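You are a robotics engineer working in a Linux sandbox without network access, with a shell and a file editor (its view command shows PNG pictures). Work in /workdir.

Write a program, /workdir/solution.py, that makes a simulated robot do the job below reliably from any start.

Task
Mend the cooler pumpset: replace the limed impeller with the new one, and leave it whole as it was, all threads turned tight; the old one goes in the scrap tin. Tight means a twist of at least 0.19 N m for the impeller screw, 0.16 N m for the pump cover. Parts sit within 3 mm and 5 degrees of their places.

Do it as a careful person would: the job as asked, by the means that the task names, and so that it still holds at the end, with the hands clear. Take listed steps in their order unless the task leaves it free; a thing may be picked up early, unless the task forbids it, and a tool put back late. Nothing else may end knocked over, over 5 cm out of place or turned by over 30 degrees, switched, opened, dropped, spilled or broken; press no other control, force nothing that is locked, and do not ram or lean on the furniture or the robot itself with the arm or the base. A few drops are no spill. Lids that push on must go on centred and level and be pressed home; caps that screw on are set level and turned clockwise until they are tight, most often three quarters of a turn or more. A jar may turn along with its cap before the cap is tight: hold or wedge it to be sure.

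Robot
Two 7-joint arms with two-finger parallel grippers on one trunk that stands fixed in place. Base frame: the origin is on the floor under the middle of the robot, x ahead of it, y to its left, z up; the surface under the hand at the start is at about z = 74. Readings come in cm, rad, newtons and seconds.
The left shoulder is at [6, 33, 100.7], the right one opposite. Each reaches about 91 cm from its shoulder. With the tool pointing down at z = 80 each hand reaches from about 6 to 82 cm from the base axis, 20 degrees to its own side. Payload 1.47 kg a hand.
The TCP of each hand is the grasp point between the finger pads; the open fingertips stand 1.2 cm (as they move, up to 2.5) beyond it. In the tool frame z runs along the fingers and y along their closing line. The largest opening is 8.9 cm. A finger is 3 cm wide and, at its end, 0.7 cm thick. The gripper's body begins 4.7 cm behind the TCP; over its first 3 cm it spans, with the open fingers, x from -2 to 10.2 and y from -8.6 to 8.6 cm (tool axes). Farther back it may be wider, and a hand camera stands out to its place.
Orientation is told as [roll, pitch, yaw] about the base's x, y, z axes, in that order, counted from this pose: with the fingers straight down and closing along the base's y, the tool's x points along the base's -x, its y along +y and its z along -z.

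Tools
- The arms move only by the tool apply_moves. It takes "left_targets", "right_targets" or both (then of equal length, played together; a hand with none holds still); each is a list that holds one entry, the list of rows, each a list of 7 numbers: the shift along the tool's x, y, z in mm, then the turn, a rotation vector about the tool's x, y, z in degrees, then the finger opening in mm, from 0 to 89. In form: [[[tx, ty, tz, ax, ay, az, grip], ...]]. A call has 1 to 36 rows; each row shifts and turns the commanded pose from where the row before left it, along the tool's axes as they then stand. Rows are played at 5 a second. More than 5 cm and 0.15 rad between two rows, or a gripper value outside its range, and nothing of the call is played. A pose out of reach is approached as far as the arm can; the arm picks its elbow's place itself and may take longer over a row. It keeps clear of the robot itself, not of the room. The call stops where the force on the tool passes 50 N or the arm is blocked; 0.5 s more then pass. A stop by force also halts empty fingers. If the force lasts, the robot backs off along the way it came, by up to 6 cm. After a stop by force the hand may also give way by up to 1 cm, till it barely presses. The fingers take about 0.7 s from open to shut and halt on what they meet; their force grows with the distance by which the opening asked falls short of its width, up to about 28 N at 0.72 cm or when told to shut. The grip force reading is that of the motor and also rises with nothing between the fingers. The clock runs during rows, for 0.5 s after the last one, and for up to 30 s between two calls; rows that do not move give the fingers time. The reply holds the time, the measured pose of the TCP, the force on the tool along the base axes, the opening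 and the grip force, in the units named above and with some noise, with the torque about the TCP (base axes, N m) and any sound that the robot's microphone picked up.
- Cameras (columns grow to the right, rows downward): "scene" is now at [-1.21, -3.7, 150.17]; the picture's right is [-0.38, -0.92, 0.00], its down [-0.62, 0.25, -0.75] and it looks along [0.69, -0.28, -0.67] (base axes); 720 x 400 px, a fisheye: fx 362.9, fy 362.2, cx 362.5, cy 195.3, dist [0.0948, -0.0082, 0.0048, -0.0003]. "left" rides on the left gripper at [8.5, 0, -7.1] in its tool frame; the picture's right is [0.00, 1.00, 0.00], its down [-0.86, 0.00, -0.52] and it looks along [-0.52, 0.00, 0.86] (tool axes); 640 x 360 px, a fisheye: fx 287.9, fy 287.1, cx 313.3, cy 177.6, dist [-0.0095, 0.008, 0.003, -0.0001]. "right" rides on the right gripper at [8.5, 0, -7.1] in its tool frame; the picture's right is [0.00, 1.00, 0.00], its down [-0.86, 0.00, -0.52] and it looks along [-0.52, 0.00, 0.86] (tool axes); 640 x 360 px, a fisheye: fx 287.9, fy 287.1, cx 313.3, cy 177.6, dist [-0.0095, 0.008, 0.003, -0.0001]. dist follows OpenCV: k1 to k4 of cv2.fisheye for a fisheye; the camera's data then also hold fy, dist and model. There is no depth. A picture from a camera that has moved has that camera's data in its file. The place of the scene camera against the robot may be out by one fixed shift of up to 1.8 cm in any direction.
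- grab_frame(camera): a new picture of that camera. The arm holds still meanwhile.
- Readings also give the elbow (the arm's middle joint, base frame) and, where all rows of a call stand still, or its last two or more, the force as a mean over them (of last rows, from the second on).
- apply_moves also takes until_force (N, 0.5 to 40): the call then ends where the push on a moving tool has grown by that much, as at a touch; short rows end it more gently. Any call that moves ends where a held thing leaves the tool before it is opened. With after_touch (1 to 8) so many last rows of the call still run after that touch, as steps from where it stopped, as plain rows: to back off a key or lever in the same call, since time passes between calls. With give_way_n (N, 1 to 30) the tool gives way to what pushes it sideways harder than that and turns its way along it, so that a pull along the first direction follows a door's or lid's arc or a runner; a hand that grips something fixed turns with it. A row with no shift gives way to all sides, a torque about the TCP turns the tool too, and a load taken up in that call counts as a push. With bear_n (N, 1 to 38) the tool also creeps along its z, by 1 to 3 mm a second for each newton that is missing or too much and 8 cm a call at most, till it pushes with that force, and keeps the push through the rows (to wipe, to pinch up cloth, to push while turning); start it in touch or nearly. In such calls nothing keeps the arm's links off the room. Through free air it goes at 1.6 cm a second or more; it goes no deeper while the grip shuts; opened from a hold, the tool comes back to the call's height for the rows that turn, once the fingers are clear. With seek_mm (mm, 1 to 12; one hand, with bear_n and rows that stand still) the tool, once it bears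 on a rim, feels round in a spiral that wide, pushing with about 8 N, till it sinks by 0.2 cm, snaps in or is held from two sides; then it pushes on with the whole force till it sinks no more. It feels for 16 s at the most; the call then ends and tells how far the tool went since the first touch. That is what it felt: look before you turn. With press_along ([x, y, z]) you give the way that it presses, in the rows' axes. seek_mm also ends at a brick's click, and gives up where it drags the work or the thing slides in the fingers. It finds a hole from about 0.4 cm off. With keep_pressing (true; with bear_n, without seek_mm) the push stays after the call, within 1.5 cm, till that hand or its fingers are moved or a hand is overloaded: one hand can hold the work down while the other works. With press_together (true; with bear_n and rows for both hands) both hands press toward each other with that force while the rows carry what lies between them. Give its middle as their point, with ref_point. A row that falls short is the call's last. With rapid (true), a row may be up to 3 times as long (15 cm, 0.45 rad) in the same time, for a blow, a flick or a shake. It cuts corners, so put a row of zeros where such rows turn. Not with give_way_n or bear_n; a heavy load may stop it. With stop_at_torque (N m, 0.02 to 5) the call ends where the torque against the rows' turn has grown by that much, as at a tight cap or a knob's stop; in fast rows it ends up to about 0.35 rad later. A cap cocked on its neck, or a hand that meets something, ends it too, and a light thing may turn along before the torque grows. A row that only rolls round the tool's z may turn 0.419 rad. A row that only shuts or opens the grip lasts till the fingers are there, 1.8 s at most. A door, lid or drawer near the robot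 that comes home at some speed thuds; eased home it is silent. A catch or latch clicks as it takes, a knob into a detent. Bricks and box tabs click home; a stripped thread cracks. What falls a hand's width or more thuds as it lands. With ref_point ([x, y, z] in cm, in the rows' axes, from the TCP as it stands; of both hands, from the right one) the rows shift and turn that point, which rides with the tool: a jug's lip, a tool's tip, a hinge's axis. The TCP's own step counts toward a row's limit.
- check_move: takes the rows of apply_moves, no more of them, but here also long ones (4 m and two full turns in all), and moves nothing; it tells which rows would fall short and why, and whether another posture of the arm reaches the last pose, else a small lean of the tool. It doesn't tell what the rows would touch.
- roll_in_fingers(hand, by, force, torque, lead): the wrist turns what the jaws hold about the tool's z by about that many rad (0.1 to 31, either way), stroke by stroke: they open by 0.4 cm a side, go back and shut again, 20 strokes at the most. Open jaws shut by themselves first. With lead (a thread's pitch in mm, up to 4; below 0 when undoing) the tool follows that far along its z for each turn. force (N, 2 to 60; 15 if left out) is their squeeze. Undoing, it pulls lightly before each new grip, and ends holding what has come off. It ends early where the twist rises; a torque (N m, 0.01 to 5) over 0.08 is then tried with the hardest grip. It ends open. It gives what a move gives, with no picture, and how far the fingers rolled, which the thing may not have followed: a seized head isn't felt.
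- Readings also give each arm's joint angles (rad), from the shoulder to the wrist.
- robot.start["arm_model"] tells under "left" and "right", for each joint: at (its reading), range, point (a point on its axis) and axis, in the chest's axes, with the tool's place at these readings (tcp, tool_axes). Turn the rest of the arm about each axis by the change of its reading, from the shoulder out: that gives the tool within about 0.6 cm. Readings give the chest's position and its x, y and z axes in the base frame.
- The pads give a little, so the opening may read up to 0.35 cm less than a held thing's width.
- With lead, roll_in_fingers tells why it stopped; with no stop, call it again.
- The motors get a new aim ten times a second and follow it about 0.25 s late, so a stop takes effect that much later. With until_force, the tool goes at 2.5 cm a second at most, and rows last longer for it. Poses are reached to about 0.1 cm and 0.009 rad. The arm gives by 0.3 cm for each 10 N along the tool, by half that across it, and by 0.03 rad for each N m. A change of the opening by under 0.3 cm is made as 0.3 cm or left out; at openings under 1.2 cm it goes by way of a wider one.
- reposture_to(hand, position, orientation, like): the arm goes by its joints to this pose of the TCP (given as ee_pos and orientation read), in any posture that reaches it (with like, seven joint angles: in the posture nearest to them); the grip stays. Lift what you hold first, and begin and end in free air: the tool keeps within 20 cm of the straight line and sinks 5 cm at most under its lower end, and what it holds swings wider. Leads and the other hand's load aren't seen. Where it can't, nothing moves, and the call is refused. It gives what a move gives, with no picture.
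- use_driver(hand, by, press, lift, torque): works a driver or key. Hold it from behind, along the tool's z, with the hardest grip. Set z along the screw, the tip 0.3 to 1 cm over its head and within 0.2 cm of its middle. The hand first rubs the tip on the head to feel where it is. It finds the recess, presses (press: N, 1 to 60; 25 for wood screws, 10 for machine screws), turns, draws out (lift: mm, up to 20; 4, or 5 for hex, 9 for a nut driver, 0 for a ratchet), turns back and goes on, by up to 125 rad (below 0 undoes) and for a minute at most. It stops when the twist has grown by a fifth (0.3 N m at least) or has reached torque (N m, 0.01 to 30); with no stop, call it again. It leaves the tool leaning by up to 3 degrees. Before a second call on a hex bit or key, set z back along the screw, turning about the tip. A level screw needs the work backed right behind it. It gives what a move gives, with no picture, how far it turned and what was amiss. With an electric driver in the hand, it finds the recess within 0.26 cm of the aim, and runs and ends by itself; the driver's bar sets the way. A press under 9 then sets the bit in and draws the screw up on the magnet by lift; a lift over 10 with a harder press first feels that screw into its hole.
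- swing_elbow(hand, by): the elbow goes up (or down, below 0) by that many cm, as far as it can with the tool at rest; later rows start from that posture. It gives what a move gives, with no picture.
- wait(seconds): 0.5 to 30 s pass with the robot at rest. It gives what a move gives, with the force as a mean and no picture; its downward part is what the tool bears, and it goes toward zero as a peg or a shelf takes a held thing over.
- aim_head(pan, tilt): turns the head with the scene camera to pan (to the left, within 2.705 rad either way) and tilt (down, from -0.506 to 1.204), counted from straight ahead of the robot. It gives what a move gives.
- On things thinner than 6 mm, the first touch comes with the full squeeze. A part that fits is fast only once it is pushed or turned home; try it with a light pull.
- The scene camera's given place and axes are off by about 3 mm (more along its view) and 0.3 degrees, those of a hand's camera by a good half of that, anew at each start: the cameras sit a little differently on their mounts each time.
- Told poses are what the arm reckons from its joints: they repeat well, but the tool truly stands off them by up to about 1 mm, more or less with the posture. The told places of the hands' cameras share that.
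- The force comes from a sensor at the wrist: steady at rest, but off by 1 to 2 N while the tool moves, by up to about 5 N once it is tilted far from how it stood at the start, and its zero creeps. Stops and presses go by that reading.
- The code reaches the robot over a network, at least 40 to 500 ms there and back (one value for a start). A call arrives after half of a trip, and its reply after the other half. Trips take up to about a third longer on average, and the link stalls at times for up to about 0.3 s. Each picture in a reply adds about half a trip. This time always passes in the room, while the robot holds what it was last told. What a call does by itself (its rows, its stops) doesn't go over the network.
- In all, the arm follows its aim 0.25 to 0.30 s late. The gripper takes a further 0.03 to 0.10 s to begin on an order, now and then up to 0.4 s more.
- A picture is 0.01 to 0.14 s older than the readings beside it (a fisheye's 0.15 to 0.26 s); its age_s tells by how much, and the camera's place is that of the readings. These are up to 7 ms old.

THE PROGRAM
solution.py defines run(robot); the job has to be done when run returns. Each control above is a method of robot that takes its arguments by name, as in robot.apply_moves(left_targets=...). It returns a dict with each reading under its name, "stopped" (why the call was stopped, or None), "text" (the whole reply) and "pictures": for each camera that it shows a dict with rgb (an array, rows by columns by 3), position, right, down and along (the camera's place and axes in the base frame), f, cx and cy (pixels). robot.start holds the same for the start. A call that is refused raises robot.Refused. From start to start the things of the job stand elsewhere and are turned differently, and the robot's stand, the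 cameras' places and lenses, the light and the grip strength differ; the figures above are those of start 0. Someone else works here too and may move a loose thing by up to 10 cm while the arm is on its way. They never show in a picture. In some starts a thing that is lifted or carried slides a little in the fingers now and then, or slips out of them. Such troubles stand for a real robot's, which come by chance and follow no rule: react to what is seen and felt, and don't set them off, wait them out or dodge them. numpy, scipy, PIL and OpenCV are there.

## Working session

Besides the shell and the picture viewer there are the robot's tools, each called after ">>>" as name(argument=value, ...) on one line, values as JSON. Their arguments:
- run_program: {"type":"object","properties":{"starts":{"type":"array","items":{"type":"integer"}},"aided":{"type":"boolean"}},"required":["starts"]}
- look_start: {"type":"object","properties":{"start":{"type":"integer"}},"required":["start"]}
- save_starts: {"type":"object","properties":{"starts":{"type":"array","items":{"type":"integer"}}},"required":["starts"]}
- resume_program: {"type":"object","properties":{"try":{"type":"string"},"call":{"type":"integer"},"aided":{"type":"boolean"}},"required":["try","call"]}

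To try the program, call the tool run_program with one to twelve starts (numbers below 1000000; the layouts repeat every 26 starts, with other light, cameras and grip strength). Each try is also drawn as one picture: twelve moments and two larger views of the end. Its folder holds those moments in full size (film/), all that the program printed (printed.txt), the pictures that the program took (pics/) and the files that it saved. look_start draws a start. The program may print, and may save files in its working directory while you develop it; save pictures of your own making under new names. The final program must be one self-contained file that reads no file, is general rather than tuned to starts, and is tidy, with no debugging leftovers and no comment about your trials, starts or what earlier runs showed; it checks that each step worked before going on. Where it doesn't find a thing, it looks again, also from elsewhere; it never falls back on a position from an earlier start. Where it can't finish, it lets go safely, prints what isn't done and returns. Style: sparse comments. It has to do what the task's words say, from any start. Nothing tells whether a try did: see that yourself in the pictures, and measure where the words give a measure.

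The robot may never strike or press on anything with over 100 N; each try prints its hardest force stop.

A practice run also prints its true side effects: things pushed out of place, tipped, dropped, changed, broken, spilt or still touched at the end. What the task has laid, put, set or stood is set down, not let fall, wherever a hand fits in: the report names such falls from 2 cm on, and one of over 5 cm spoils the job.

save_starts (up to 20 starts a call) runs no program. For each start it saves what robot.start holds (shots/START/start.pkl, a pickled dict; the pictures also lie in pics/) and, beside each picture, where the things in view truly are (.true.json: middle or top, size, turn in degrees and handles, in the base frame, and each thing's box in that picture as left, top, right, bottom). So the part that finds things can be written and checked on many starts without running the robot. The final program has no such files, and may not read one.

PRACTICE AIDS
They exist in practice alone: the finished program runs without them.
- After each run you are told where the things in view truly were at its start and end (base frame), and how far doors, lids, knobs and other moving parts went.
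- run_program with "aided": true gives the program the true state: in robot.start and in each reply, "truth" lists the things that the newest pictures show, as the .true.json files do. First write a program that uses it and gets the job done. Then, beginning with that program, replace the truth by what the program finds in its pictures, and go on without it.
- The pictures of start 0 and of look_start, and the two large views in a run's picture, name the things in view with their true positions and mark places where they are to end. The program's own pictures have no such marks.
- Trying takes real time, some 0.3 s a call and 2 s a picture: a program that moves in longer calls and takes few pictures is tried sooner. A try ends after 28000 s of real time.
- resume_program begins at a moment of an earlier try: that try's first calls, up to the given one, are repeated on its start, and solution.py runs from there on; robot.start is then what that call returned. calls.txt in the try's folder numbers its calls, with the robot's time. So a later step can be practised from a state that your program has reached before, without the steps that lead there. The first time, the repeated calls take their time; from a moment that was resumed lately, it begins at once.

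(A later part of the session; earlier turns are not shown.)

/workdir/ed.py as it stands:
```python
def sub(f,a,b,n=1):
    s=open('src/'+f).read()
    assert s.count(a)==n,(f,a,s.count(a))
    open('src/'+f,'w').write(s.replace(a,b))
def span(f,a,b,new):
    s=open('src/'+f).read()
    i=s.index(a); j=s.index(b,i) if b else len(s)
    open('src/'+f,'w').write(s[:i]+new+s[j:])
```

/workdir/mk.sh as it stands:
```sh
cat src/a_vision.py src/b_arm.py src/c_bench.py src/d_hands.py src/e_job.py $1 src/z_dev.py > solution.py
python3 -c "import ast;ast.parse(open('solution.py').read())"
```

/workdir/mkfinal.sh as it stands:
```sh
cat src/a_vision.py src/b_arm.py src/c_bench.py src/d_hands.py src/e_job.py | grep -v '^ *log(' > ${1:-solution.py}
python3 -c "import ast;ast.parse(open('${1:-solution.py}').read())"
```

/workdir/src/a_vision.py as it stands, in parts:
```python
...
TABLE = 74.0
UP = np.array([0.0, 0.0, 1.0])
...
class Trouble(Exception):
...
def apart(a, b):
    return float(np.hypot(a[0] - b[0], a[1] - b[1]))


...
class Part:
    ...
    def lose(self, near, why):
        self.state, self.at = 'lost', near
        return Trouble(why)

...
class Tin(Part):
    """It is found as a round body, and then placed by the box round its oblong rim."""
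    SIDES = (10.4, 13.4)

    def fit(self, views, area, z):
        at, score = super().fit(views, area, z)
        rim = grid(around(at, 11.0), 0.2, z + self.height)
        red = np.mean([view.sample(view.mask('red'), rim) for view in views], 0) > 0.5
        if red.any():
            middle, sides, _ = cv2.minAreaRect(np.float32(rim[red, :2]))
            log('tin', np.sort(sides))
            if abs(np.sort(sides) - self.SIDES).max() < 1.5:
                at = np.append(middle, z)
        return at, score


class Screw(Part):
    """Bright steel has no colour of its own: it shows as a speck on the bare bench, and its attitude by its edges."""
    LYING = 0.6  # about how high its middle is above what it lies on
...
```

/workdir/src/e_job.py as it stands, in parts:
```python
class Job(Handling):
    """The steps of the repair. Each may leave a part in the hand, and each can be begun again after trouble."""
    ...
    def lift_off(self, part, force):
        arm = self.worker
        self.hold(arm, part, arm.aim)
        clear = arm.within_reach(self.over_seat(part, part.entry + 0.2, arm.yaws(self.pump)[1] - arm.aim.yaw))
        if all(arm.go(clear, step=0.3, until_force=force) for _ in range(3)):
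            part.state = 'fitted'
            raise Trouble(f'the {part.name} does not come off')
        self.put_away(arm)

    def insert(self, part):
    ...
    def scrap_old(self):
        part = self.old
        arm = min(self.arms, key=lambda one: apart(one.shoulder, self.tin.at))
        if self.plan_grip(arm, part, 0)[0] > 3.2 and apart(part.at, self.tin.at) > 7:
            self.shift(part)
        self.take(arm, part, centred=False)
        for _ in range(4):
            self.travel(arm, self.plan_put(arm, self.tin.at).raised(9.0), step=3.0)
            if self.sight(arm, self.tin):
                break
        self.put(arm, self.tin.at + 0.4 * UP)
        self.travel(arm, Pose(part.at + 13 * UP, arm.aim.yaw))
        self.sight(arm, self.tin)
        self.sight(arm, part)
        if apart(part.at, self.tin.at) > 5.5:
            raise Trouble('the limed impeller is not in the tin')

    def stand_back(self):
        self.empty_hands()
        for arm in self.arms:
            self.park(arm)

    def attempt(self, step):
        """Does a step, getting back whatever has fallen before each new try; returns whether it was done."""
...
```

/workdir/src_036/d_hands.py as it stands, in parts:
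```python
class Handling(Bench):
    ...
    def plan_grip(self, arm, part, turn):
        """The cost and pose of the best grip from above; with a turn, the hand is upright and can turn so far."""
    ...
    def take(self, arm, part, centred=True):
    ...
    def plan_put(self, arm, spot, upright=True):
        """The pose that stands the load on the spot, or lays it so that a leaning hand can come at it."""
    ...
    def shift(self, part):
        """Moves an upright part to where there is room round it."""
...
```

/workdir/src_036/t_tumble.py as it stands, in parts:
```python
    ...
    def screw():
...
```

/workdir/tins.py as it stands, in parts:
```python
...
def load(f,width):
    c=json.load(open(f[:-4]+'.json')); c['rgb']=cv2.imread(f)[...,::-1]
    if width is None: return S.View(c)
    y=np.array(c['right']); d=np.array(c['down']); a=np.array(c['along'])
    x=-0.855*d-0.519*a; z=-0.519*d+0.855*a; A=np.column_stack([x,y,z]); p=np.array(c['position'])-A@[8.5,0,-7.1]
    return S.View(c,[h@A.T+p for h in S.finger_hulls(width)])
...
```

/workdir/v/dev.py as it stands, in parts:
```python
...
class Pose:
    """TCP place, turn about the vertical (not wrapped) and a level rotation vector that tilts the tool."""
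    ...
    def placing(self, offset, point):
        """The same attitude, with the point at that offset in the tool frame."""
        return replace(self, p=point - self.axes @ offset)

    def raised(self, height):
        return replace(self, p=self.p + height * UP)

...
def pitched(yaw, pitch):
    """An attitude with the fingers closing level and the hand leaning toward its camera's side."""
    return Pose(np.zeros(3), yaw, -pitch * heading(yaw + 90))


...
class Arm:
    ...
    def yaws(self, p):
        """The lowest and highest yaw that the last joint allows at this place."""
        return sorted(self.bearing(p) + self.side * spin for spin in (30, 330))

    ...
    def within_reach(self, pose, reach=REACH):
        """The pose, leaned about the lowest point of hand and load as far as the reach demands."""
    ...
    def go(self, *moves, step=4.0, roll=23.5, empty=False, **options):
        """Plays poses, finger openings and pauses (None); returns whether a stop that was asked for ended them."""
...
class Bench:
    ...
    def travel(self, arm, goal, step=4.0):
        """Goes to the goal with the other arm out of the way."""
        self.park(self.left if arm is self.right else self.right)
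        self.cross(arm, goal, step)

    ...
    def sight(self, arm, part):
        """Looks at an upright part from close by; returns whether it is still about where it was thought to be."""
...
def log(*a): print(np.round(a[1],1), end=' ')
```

```bash
cd /workdir && python3 - <<'E'
from ed import *
sub('a_vision.py', "SIDES = (10.4, 13.4)", "SIDES = (9.9, 12.9)")
sub('a_vision.py', '''                at = np.append(middle, z)
        return at, score
''', '''                at = np.append(middle, z)
        return at, score

    def contains(self, place):
        return apart(place, self.at) < 5.5
''')
span('e_job.py', "        if self.plan_grip(arm, part, 0)[0] > 3.2 and apart(part.at, self.tin.at) > 7:", "    def stand_back", '''        if not self.tin.contains(part.at):
            if self.plan_grip(arm, part, 0)[0] > 3.2:
                self.shift(part)
            self.take(arm, part, centred=False)
            for _ in range(4):
                self.travel(arm, self.plan_put(arm, self.tin.at).raised(9.0), step=3.0)
                if self.sight(arm, self.tin):
                    break
            self.put(arm, self.tin.at + 0.4 * UP)
        self.travel(arm, Pose(part.at + 13 * UP, np.clip(arm.aim.yaw, *arm.yaws(part.at))))
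        self.sight(arm, self.tin)
        self.sight(arm, part)
        if not self.tin.contains(part.at):
            raise Trouble('the limed impeller is not in the tin')

''')
sub('d_hands.py', '''            part.state = 'fitted'
        elif axis[2] < 0.99''', '''            part.state = 'fitted'
        elif part is self.old and self.screw.state == 'fitted' and self.tin.contains(foot + part.middle * axis):
            part.state, part.at = 'laid', np.append((foot + part.middle * axis)[:2], TABLE + 0.4)
        elif axis[2] < 0.99''')
E
diff -r src src_036 | grep -v "^Only"; cat > src/t_scrap.py <<'E'


def run(robot):
    job = Job(robot)
    for step in (job.survey, job.locate_pump, job.remove_strainer, job.remove_cover, job.loosen_screw, job.remove_impeller):
        job.attempt(step)
    job.screw.state = 'fitted'
    put = job.put

    def drop(arm, spot, upright=True):
        job.put, part = put, arm.load.part
        yaw = arm.aim.yaw
        job.travel(arm, arm.within_reach(pitched(yaw, -55).placing(arm.load.foot, spot + 4.5 * UP)))
        log('DROP')
        arm.go(4.5, None, None, None, None)
        arm.go(arm.aim.raised(5))
        raise part.lose(np.append(spot[:2], TABLE + 2), 'dropped on purpose')

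    if job.tin.at[0] < 64.5:
        job.put = drop
    job.attempt(job.scrap_old)
    job.attempt(job.stand_back)
E
sh mk.sh src/t_scrap.py
```

```text
diff -r src/a_vision.py src_036/a_vision.py
263,281d262
< class Tin(Part):
<     """It is found as a round body, and then placed by the box round its oblong rim."""
<     SIDES = (9.9, 12.9)
< 
<     def fit(self, views, area, z):
<         at, score = super().fit(views, area, z)
<         rim = grid(around(at, 11.0), 0.2, z + self.height)
<         red = np.mean([view.sample(view.mask('red'), rim) for view in views], 0) > 0.5
<         if red.any():
<             middle, sides, _ = cv2.minAreaRect(np.float32(rim[red, :2]))
<             log('tin', np.sort(sides))
<             if abs(np.sort(sides) - self.SIDES).max() < 1.5:
<                 at = np.append(middle, z)
<         return at, score
< 
<     def contains(self, place):
<         return apart(place, self.at) < 5.5
< 
< 
356c337
<         Tin('scrap tin', [(7.0, 0.0), (8.0, 3.2)], ('red', [(5.8, 0.0), (6.2, 3.2)]), least=0.25),
---
>         Part('scrap tin', [(7.0, 0.0), (8.0, 3.2)], ('red', [(5.8, 0.0), (6.2, 3.2)]), least=0.25),
diff -r src/d_hands.py src_036/d_hands.py
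310,311d309
<         elif part is self.old and self.screw.state == 'fitted' and self.tin.contains(foot + part.middle * axis):
<             part.state, part.at = 'laid', np.append((foot + part.middle * axis)[:2], TABLE + 0.4)
diff -r src/e_job.py src_036/e_job.py
326,335c326,334
<         if not self.tin.contains(part.at):
<             if self.plan_grip(arm, part, 0)[0] > 3.2:
<                 self.shift(part)
<             self.take(arm, part, centred=False)
<             for _ in range(4):
<                 self.travel(arm, self.plan_put(arm, self.tin.at).raised(9.0), step=3.0)
<                 if self.sight(arm, self.tin):
<                     break
<             self.put(arm, self.tin.at + 0.4 * UP)
<         self.travel(arm, Pose(part.at + 13 * UP, np.clip(arm.aim.yaw, *arm.yaws(part.at))))
---
>         if self.plan_grip(arm, part, 0)[0] > 3.2 and apart(part.at, self.tin.at) > 7:
>             self.shift(part)
>         self.take(arm, part, centred=False)
>         for _ in range(4):
>             self.travel(arm, self.plan_put(arm, self.tin.at).raised(9.0), step=3.0)
>             if self.sight(arm, self.tin):
>                 break
>         self.put(arm, self.tin.at + 0.4 * UP)
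>         self.travel(arm, Pose(part.at + 13 * UP, arm.aim.yaw))
338c337
<         if not self.tin.contains(part.at):
---
>         if apart(part.at, self.tin.at) > 4.0:
diff -r src/t_res.py src_036/t_res.py
5,16c5,9
<     arm = job.right
<     job.holster = np.append(arm.pose.p[:2], 74.76)
<     job.pump = np.array([65.0, round((job.holster[1] + 27) / 5) * 5, 74.0])
<     job.tin.at = np.array([60.0, 30.0, 74.0])
<     job.left.parked, job.driver.at = True, job.holster
<     job.strainer.state = job.cover.state = job.old.state = 'gone'
<     job.new.state = 'fitted'
<     job.worker, arm.opening = arm, 6.0
<     job.travel(arm, job.over_seat(job.screw, 3.0, 90))
<     arm.view()
<     job.driver.state = 'laid'
<     job.drive(720, torque=0.19)
---
>     job.pump, job.holster = np.array([65.0, -10.0, 74.0]), np.array([68.93, -36.97, 74.76])
>     job.strainer.at, job.new.at, job.tin.at = job.seat(job.strainer), np.array([47.8, -23.1, 74.0]), np.array([60.7, 18.5, 74.0])
>     job.worker, job.left.parked = job.right, True
>     job.driver.lose(np.array([42.5, -2.2, 76.0]), '')
>     job.attempt(job.stand_back)
```

>>> run_program(starts=[449,448,443,445], aided=true)

```text
start 449: the program ran to its end; ended at 364 s after 140 calls; force stops 0; side effects: none; picture: runs/040_start449/film.png
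truly, at the start (base frame, cm): new impeller middle [59.7, -23.2, 75.4], turned -57.0 degrees; pump cover middle [65.0, -10.0, 90.6], turned -90.0 degrees; pump strainer middle [65.0, -10.0, 91.3], turned -90.0 degrees; kpump scrap top [65.3, 20.6, 74.4], turned -98.0 degrees
truly, at the end (base frame, cm): new impeller middle [59.7, -23.2, 75.4], turned -57.0 degrees; impeller screw middle [65.3, 20.8, 76.9], turned -50.0 degrees; pump cover middle [56.0, -33.9, 75.9], turned 23.0 degrees; pump strainer middle [50.0, -9.9, 77.8], turned -129.0 degrees; limed impeller middle [65.2, 20.8, 75.8], turned -129.0 degrees; kpump scrap top [65.3, 20.6, 74.4], turned -98.0 degrees; stubby screwdriver middle [69.4, -36.9, 79.5], turned -1.0 degrees; scrap tin middle [65.3, 20.6, 75.6], turned -98.0 degrees

start 448: the program ran to its end; ended at 423 s after 147 calls; force stops 0; side effects: none; picture: runs/040_start448/film.png
truly, at the start (base frame, cm): new impeller middle [60.6, -24.5, 75.4], turned 86.0 degrees; pump cover middle [65.0, -10.0, 90.6], turned -90.0 degrees; pump strainer middle [65.0, -10.0, 91.3], turned -90.0 degrees; kpump scrap top [57.6, 23.6, 74.4], turned -113.0 degrees; scrap tin middle [57.6, 23.6, 75.6], turned -113.0 degrees
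truly, at the end (base frame, cm): new impeller middle [60.6, -24.5, 75.4], turned 86.0 degrees; impeller screw middle [57.9, 18.6, 75.3], turned 152.0 degrees; pump cover middle [56.1, -36.0, 75.9], turned 1.0 degrees; pump strainer middle [50.1, -10.1, 77.8], turned -129.0 degrees; limed impeller middle [59.5, 22.3, 75.8], turned 118.0 degrees; kpump scrap top [57.6, 23.6, 74.4], turned -113.0 degrees; stubby screwdriver middle [69.1, -36.6, 79.5], turned 90.0 degrees; scrap tin middle [57.6, 23.6, 75.6], turned -113.0 degrees
Trouble: dropped on purpose.

start 443: the program ran to its end; ended at 476 s after 153 calls; force stops 0; side effects: none; picture: runs/040_start443/film.png
truly, at the start (base frame, cm): new impeller middle [47.8, -23.1, 75.4], turned 95.0 degrees; pump cover middle [65.0, -10.0, 90.6], turned -90.0 degrees; pump strainer middle [65.0, -10.0, 91.3], turned -90.0 degrees; kpump scrap top [60.7, 18.5, 74.4], turned -53.0 degrees
truly, at the end (base frame, cm): new impeller middle [47.8, -23.1, 75.4], turned 95.0 degrees; impeller screw middle [57.8, 15.9, 75.2], turned -104.0 degrees; pump cover middle [50.1, -10.0, 75.9], turned 51.0 degrees; pump strainer middle [56.1, -30.0, 77.8], turned -153.0 degrees; limed impeller middle [59.2, 17.0, 76.0], turned -28.0 degrees; kpump scrap top [60.7, 18.5, 74.4], turned -53.0 degrees; stubby screwdriver middle [68.7, -37.0, 79.5], turned -179.0 degrees
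Trouble: dropped on purpose.

start 445: the program ran to its end; ended at 436 s after 144 calls; force stops 0; side effects: none; picture: runs/040_start445/film.png
truly, at the start (base frame, cm): new impeller middle [52.9, -19.2, 75.4], turned -167.0 degrees; pump cover middle [65.0, -5.0, 90.6], turned -90.0 degrees; pump strainer middle [65.0, -5.0, 91.3], turned -90.0 degrees; kpump scrap top [58.0, 20.9, 74.4], turned -107.0 degrees
truly, at the end (base frame, cm): new impeller middle [52.9, -19.2, 75.4], turned -167.0 degrees; impeller screw middle [54.6, 19.4, 74.9], turned 18.0 degrees; pump cover middle [56.0, -29.9, 75.9], turned 23.0 degrees; pump strainer middle [50.0, -8.0, 77.8], turned -130.0 degrees; limed impeller middle [55.4, 21.2, 75.7], turned -51.0 degrees; kpump scrap top [57.9, 20.9, 74.4], turned -107.0 degrees; stubby screwdriver middle [69.0, -31.7, 79.5], turned 92.0 degrees; scrap tin middle [57.9, 20.9, 75.6], turned -107.0 degrees
Trouble: dropped on purpose.
```

```bash
cd /workdir; for s in 449 448 443 445; do echo "== $s"; awk '/STEP scrap_old/{f=1} f' runs/040_start$s/log.txt | grep ">> \(STEP\|sight\|find\|check\|across\|shove\|put\|TROUBLE\|DROP\)\|Traceback" | cut -c1-140; done; sh mkfinal.sh; cp solution.py final_041.py; cp -r src src_041; grep -n "^ *log(\|truth\|open(\|_state" solution.py; awk 'length>120' solution.py | wc -l; timeout 400 python3 mock.py 2>&1 | grep -c mended
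```

```text
== 449
   >> STEP scrap_old
   >> sight limed impeller [51.97  4.17 74.  ] 0.76
   >> sight scrap tin [65.26 20.86 74.  ] 0.67
   >> put limed impeller [65.26 20.86 74.4 ] 0.01
   >> sight scrap tin [65.34 20.77 74.  ] 0.61
   >> sight limed impeller [65.11 20.88 74.4 ] 0.75
   >> STEP stand_back
== 448
   >> STEP scrap_old
   >> sight limed impeller [52.05  4.08 74.  ] 0.79
   >> sight scrap tin [57.56 23.78 74.  ] 0.67
   >> DROP
   >> TROUBLE dropped on purpose
   >> find limed impeller changes [59.7  24.05 75.85] [-0.36 -0.93  0.  ] 0.5
   >> check limed impeller [59.34 23.11 75.85] [59.7  24.05 75.85] [-0.36 -0.93  0.  ] 0.5
   >> STEP scrap_old
   >> sight scrap tin [57.46 23.77 74.  ] 0.63
   >> sight limed impeller [59.56 22.21 74.4 ] 0.5
   >> STEP stand_back
== 443
   >> STEP scrap_old
   >> sight limed impeller [49.91  2.   74.  ] 0.78
   >> sight scrap tin [60.67 18.44 74.  ] 0.57
   >> DROP
   >> TROUBLE dropped on purpose
   >> find limed impeller changes [60.43 17.33 75.85] [-0.61 -0.79  0.  ] 0.67
   >> check limed impeller [59.82 16.54 75.85] [60.43 17.33 75.85] [-0.61 -0.79  0.  ] 0.67
   >> STEP scrap_old
   >> sight scrap tin [60.62 18.38 74.  ] 0.65
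   >> sight limed impeller [59.29 15.98 74.4 ] 0.51
   >> STEP stand_back
== 445
   >> STEP scrap_old
   >> sight limed impeller [47.91  5.94 74.  ] 0.79
   >> sight scrap tin [58.06 20.9  74.  ] 0.71
   >> DROP
   >> TROUBLE dropped on purpose
   >> find limed impeller changes [55.61 22.81 75.85] [-0.47 -0.88  0.  ] 0.6
   >> check limed impeller [55.15 21.93 75.85] [55.61 22.81 75.85] [-0.47 -0.88  0.  ] 0.6
   >> STEP scrap_old
   >> sight scrap tin [57.88 20.89 74.  ] 0.62
   >> sight limed impeller [55.81 21.06 74.4 ] 0.51
   >> STEP stand_back
0
0
```

```bash
cd /workdir && cmp solution.py final_041.py && echo same; wc -l solution.py; diff final_036.py final_041.py; cat mock.py | head -120
```

```text
same
1611 solution.py
262a263,280
> class Tin(Part):
>     """It is found as a round body, and then placed by the box round its oblong rim."""
>     SIDES = (9.9, 12.9)
> 
>     def fit(self, views, area, z):
>         at, score = super().fit(views, area, z)
>         rim = grid(around(at, 11.0), 0.2, z + self.height)
>         red = np.mean([view.sample(view.mask('red'), rim) for view in views], 0) > 0.5
>         if red.any():
>             middle, sides, _ = cv2.minAreaRect(np.float32(rim[red, :2]))
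>             if abs(np.sort(sides) - self.SIDES).max() < 1.5:
>                 at = np.append(middle, z)
>         return at, score
> 
>     def contains(self, place):
>         return apart(place, self.at) < 5.5
> 
> 
337c355
<         Part('scrap tin', [(7.0, 0.0), (8.0, 3.2)], ('red', [(5.8, 0.0), (6.2, 3.2)]), least=0.25),
---
>         Tin('scrap tin', [(7.0, 0.0), (8.0, 3.2)], ('red', [(5.8, 0.0), (6.2, 3.2)]), least=0.25),
1186a1205,1206
>         elif part is self.old and self.screw.state == 'fitted' and self.tin.contains(foot + part.middle * axis):
>             part.state, part.at = 'laid', np.append((foot + part.middle * axis)[:2], TABLE + 0.4)
1538,1546c1558,1567
<         if self.plan_grip(arm, part, 0)[0] > 3.2 and apart(part.at, self.tin.at) > 7:
<             self.shift(part)
<         self.take(arm, part, centred=False)
<         for _ in range(4):
<             self.travel(arm, self.plan_put(arm, self.tin.at).raised(9.0), step=3.0)
<             if self.sight(arm, self.tin):
<                 break
<         self.put(arm, self.tin.at + 0.4 * UP)
<         self.travel(arm, Pose(part.at + 13 * UP, arm.aim.yaw))
---
>         if not self.tin.contains(part.at):
>             if self.plan_grip(arm, part, 0)[0] > 3.2:
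>                 self.shift(part)
>             self.take(arm, part, centred=False)
>             for _ in range(4):
>                 self.travel(arm, self.plan_put(arm, self.tin.at).raised(9.0), step=3.0)
>                 if self.sight(arm, self.tin):
>                     break
>             self.put(arm, self.tin.at + 0.4 * UP)
>         self.travel(arm, Pose(part.at + 13 * UP, np.clip(arm.aim.yaw, *arm.yaws(part.at))))
1549c1570
<         if apart(part.at, self.tin.at) > 4.0:
---
>         if not self.tin.contains(part.at):
import pickle,json,sys,io,contextlib
src=''.join(open('src/'+f).read() for f in ['a_vision.py','b_arm.py','c_bench.py','d_hands.py','e_job.py'])
exec(src)
VERB=len(sys.argv)>1
def log(*a):
    if VERB: print('  >>',*a)
np.set_printoptions(precision=2,suppress=True)
class Refused(Exception): pass
class Mock:
    Refused=Refused
    def __init__(s,d):
        s.d=d; s.t=0; s.p={};s.R={};s.yaw={};s.w={}; s.worst=0; s.j7=0; s.n=0; s.pics=0
        for h in('left','right'):
            s.p[h]=np.array(d[h+'_ee_pos']); s.R[h]=Rotation.from_euler('xyz',d[h+'_orientation']).as_matrix()*[-1,1,-1]; s.yaw[h]=0; s.w[h]=8.88
        s.start=s.rep(); s.start['pictures']=d['pictures']; s.want=0
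    def j(s,h):
        sd=1 if h=='left' else -1
        az=np.degrees(np.arctan2(s.p[h][1]-33*sd,s.p[h][0]-6))
        return np.radians(sd*(s.yaw[h]-az))-np.pi
    def rep(s):
        r={'stopped':None,'text':'','clock':s.t}
        for h in('left','right'):
            r[h+'_ee_pos']=list(s.p[h]); r[h+'_orientation']=list(Rotation.from_matrix(s.R[h]*[-1,1,-1]).as_euler('xyz')); r[h+'_grip_width']=s.w[h]
            r[h+'_joint angles']=[0,(np.hypot(s.p[h][0]-6,abs(s.p[h][1])-33)-47)/20,0,0,0,0,s.j(h)]; r[h+'_torque']=[0,0,0.4]; r[h+'_force']=[0,0,0]
        return r
    def apply_moves(s,**kw):
        s.n+=1
        for h in('left','right'):
            if h+'_targets' not in kw: continue
            rows=kw[h+'_targets'][0]; assert 1<=len(rows)<=36
            for r in rows:
                a=np.radians(r[3:6]); lim=0.419 if np.hypot(*a[:2])<1e-6 and np.linalg.norm(r[:3])<3 else 0.15
                assert np.linalg.norm(r[:3])<=50 and np.linalg.norm(a)<=lim and 0<=r[6]<=89,r
                s.p[h]=s.p[h]+s.R[h]@np.array(r[:3])/10; s.R[h]=s.R[h]@Rotation.from_rotvec(a).as_matrix()
                y=np.degrees(np.arctan2(-s.R[h][0,1],s.R[h][1,1])); s.yaw[h]=y+360*round((s.yaw[h]-y)/360)
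                s.w[h]=r[6]/10 if r[6]>0 else 0.31
                arm=getattr(JOB,h); z=s.R[h][:,2]; b=arm.shoulder-(s.p[h]-24.7*z)
                s.worst=max(s.worst,np.linalg.norm(b-7.6*unit(b-z*(b@z)))); s.j7=max(s.j7,abs(s.j(h)))
            if VERB: print(h[0],len(rows),s.p[h],round(s.yaw[h]),'tilt %.1f'%np.degrees(np.arccos(-s.R[h][2,2].clip(-1,1))),round(s.w[h],2),{k:v for k,v in kw.items() if 'targets' not in k})
        s.t+=0.2*len(rows)+0.8
        r=s.rep()
        return r
    def reposture_to(s,hand,position,orientation,like):
        s.p[hand]=np.array(position); s.R[hand]=Rotation.from_euler('xyz',orientation).as_matrix()*[-1,1,-1]; y=np.degrees(orientation[2]); sd=1 if hand=='left' else -1; w=np.degrees(np.arctan2(position[1]-33*sd,position[0]-6))+sd*np.degrees(like[6]+np.pi); s.yaw[hand]=y+360*round((w-y)/360); s.t+=3; return s.rep()
    def aim_head(s,**k): return s.rep()
    def grab_frame(s,camera): s.pics+=1; return {'pictures':s.d['pictures']}
    def use_driver(s,**k): s.t+=25; return dict(s.rep(),turned=k['by'],stopped='the twist has grown' if k['by']>0 else None)
Arm.holds=lambda s,w:True
Arm.check_load=lambda s:None
View.__init__=lambda *a:None
View.mask=lambda *a:None
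View.sample=lambda s,m,p:-np.real(np.exp(1j*np.linspace(0,2*np.pi,72,endpoint=False))**4)[None]
def fit(self,views,area,z):
    if self.at is not None: return self.at.copy(),0.9
    return np.array([*TR[self.name][:2],z]),0.9
Part.fit=fit
Job.is_free=lambda s,p: p is not s.strainer
_ft=Job.feel_top
def ft(s,p):
    try: _ft(s,p)
    except Trouble: p.state='fitted'
    return 0.0
Job.feel_top=ft
Job.pinch=lambda s,a,p:(a.go(p,0.0),0.0)[1]
_st=Job.stroke
def st(s,p,a,**o):
    t,_=_st(s,p,a,**o); return t,(a==140 or p is s.screw)
Job.stroke=st
_fs=Job.free_spot
def fs(s,*a,**k):
    p=_fs(s,*a,**k); s.spots.append((int(p[0]),int(p[1]))); return p
Job.free_spot=fs
ji=Job.__init__
def init(self,r):
    global JOB; JOB=self; ji(self,r); self.spots=[]
Job.__init__=init
for s in ([int(sys.argv[1])] if VERB else range(26)):
    d=pickle.load(open(f'shots/{s}/start.pkl','rb'))
    T={}
    for c in ['scene','left','right']:
        for t in json.load(open(f'shots/{s}/pics/000_{c}.true.json'))['things']: T[t['name']]=t
    c=np.array(T['pump strainer']['centre'])
    TR={'strainer':c,'new impeller':T['new impeller']['centre'],'screwdriver':c+[4,-27,0],'scrap tin':T['kpump scrap']['top']}
    M=Mock(d)
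    try: run(M); e=''
    except Trouble as t: e=t
    print(s,np.int32(TR['new impeller'][:2]),JOB.spots,'t %.0f calls %d pics %d stretch %.2f j7 %.2f'%(M.t,M.n,M.pics,M.worst,M.j7),e)
```

```bash
cd /workdir && (time timeout 500 python3 -u mock.py 0) 2>&1 | tail -30
```

```text
  >> STEP survey
  >> survey strainer [65.  -5.  87.5] 0.9
  >> survey screwdriver [ 69.   -32.    74.76] 0.9
  >> survey new impeller [ 43.8 -19.   74. ] 0.9
Traceback (most recent call last):
  File "/workdir/mock.py", line 85, in <module>
    try: run(M); e=''
         ~~~^^^
  File "<string>", line 1629, in run
  File "<string>", line 1606, in attempt
  File "<string>", line 1407, in survey
  File "<string>", line 272, in fit
IndexError: too many indices for array: array is 2-dimensional, but 3 were indexed

real	0m0.794s
user	0m0.904s
sys	0m0.059s
```

```bash
cd /workdir && sed -i 's/^Part.fit=fit$/Part.fit=fit; Tin.fit=fit/' mock.py && (time timeout 560 python3 -u mock.py) 2>&1 | tail -60
```

```text
The pumpset is mended, and the limed impeller is in the scrap tin.
0 [ 43 -19] [(56, -22), (50, -8), (44, 2)] t 587 calls 193 pics 18 stretch 64.30 j7 2.62 
The pumpset is mended, and the limed impeller is in the scrap tin.
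1 [ 47 -23] [(58, -28), (50, -10), (50, 2)] t 591 calls 196 pics 18 stretch 64.21 j7 2.62 
The pumpset is mended, and the limed impeller is in the scrap tin.
2 [ 51 -17] [(50, -6), (58, -28), (50, 8)] t 595 calls 196 pics 18 stretch 64.39 j7 2.88 
The pumpset is mended, and the limed impeller is in the scrap tin.
3 [ 52 -19] [(50, -8), (58, -30), (48, 6)] t 585 calls 193 pics 18 stretch 64.30 j7 2.88 
The pumpset is mended, and the limed impeller is in the scrap tin.
4 [51  1] [(56, 22), (48, 12), (52, -10)] t 590 calls 194 pics 18 stretch 64.30 j7 2.62 
The pumpset is mended, and the limed impeller is in the scrap tin.
5 [ 45 -19] [(56, -22), (50, -8), (48, 4)] t 584 calls 193 pics 18 stretch 64.30 j7 2.62 
The pumpset is mended, and the limed impeller is in the scrap tin.
6 [ 60 -24] [(50, -10), (58, -36), (52, 4)] t 592 calls 196 pics 18 stretch 64.21 j7 2.88 
The pumpset is mended, and the limed impeller is in the scrap tin.
7 [ 59 -23] [(50, -10), (58, -34), (52, 4)] t 591 calls 196 pics 18 stretch 64.21 j7 2.88 
The pumpset is mended, and the limed impeller is in the scrap tin.
8 [ 76 -12] [(56, -22), (50, -8), (50, 4), (44, 14)] t 605 calls 200 pics 19 stretch 64.40 j7 2.62 
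The pumpset is mended, and the limed impeller is in the scrap tin.
9 [ 53 -20] [(50, -8), (58, -30), (50, 6)] t 594 calls 196 pics 18 stretch 64.39 j7 2.62 
The pumpset is mended, and the limed impeller is in the scrap tin.
10 [53 -7] [(50, 8), (54, 20), (42, -2)] t 587 calls 194 pics 18 stretch 64.30 j7 2.62 
The pumpset is mended, and the limed impeller is in the scrap tin.
11 [ 49 -18] [(58, -28), (50, -8), (52, 4)] t 591 calls 196 pics 18 stretch 64.21 j7 2.62 
The pumpset is mended, and the limed impeller is in the scrap tin.
12 [ 70 -17] [(56, -22), (50, -8), (50, 4)] t 585 calls 193 pics 18 stretch 64.30 j7 2.62 
The pumpset is mended, and the limed impeller is in the scrap tin.
13 [ 77 -19] [(58, -28), (50, -10), (52, 4), (40, 4)] t 615 calls 204 pics 19 stretch 64.37 j7 2.62 
The pumpset is mended, and the limed impeller is in the scrap tin.
14 [ 56 -22] [(50, -8), (58, -34), (46, 4)] t 586 calls 193 pics 18 stretch 64.30 j7 2.62 
The pumpset is mended, and the limed impeller is in the scrap tin.
15 [ 56 -28] [(50, -10), (58, -40), (44, 2)] t 594 calls 196 pics 18 stretch 64.21 j7 2.62 
The pumpset is mended, and the limed impeller is in the scrap tin.
16 [47 -6] [(50, 8), (56, 46), (36, -8)] t 591 calls 194 pics 18 stretch 64.30 j7 2.62 
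The pumpset is mended, and the limed impeller is in the scrap tin.
17 [ 57 -18] [(58, -30), (52, -8), (56, 4)] t 596 calls 196 pics 18 stretch 64.40 j7 2.88 
The pumpset is mended, and the limed impeller is in the scrap tin.
18 [ 51 -24] [(50, -8), (58, -34), (50, 6)] t 585 calls 193 pics 18 stretch 64.39 j7 2.62 
The pumpset is mended, and the limed impeller is in the scrap tin.
19 [ 54 -11] [(58, -28), (58, -42), (50, 0), (50, 12)] t 613 calls 203 pics 19 stretch 64.40 j7 2.62 
The pumpset is mended, and the limed impeller is in the scrap tin.
20 [50 -6] [(58, -18), (58, -32), (50, 6)] t 593 calls 196 pics 18 stretch 64.39 j7 2.62 
The pumpset is mended, and the limed impeller is in the scrap tin.
21 [ 70 -23] [(58, -28), (50, -10), (52, 4)] t 591 calls 196 pics 18 stretch 64.21 j7 2.62 
The pumpset is mended, and the limed impeller is in the scrap tin.
22 [ 72 -18] [(56, -22), (50, -8), (50, 4)] t 585 calls 193 pics 18 stretch 64.30 j7 2.62 
The pumpset is mended, and the limed impeller is in the scrap tin.
23 [ 71 -21] [(58, -28), (50, -10), (52, 4), (40, 4)] t 614 calls 203 pics 19 stretch 64.36 j7 2.62 
The pumpset is mended, and the limed impeller is in the scrap tin.
24 [ 38 -13] [(58, -18), (50, -8), (50, 4)] t 592 calls 196 pics 18 stretch 64.39 j7 2.62 
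The pumpset is mended, and the limed impeller is in the scrap tin.
25 [50 -6] [(58, -28), (58, -42), (52, 4)] t 590 calls 196 pics 18 stretch 64.21 j7 2.62 

real	1m34.713s
user	1m34.340s
sys	0m0.129s
```

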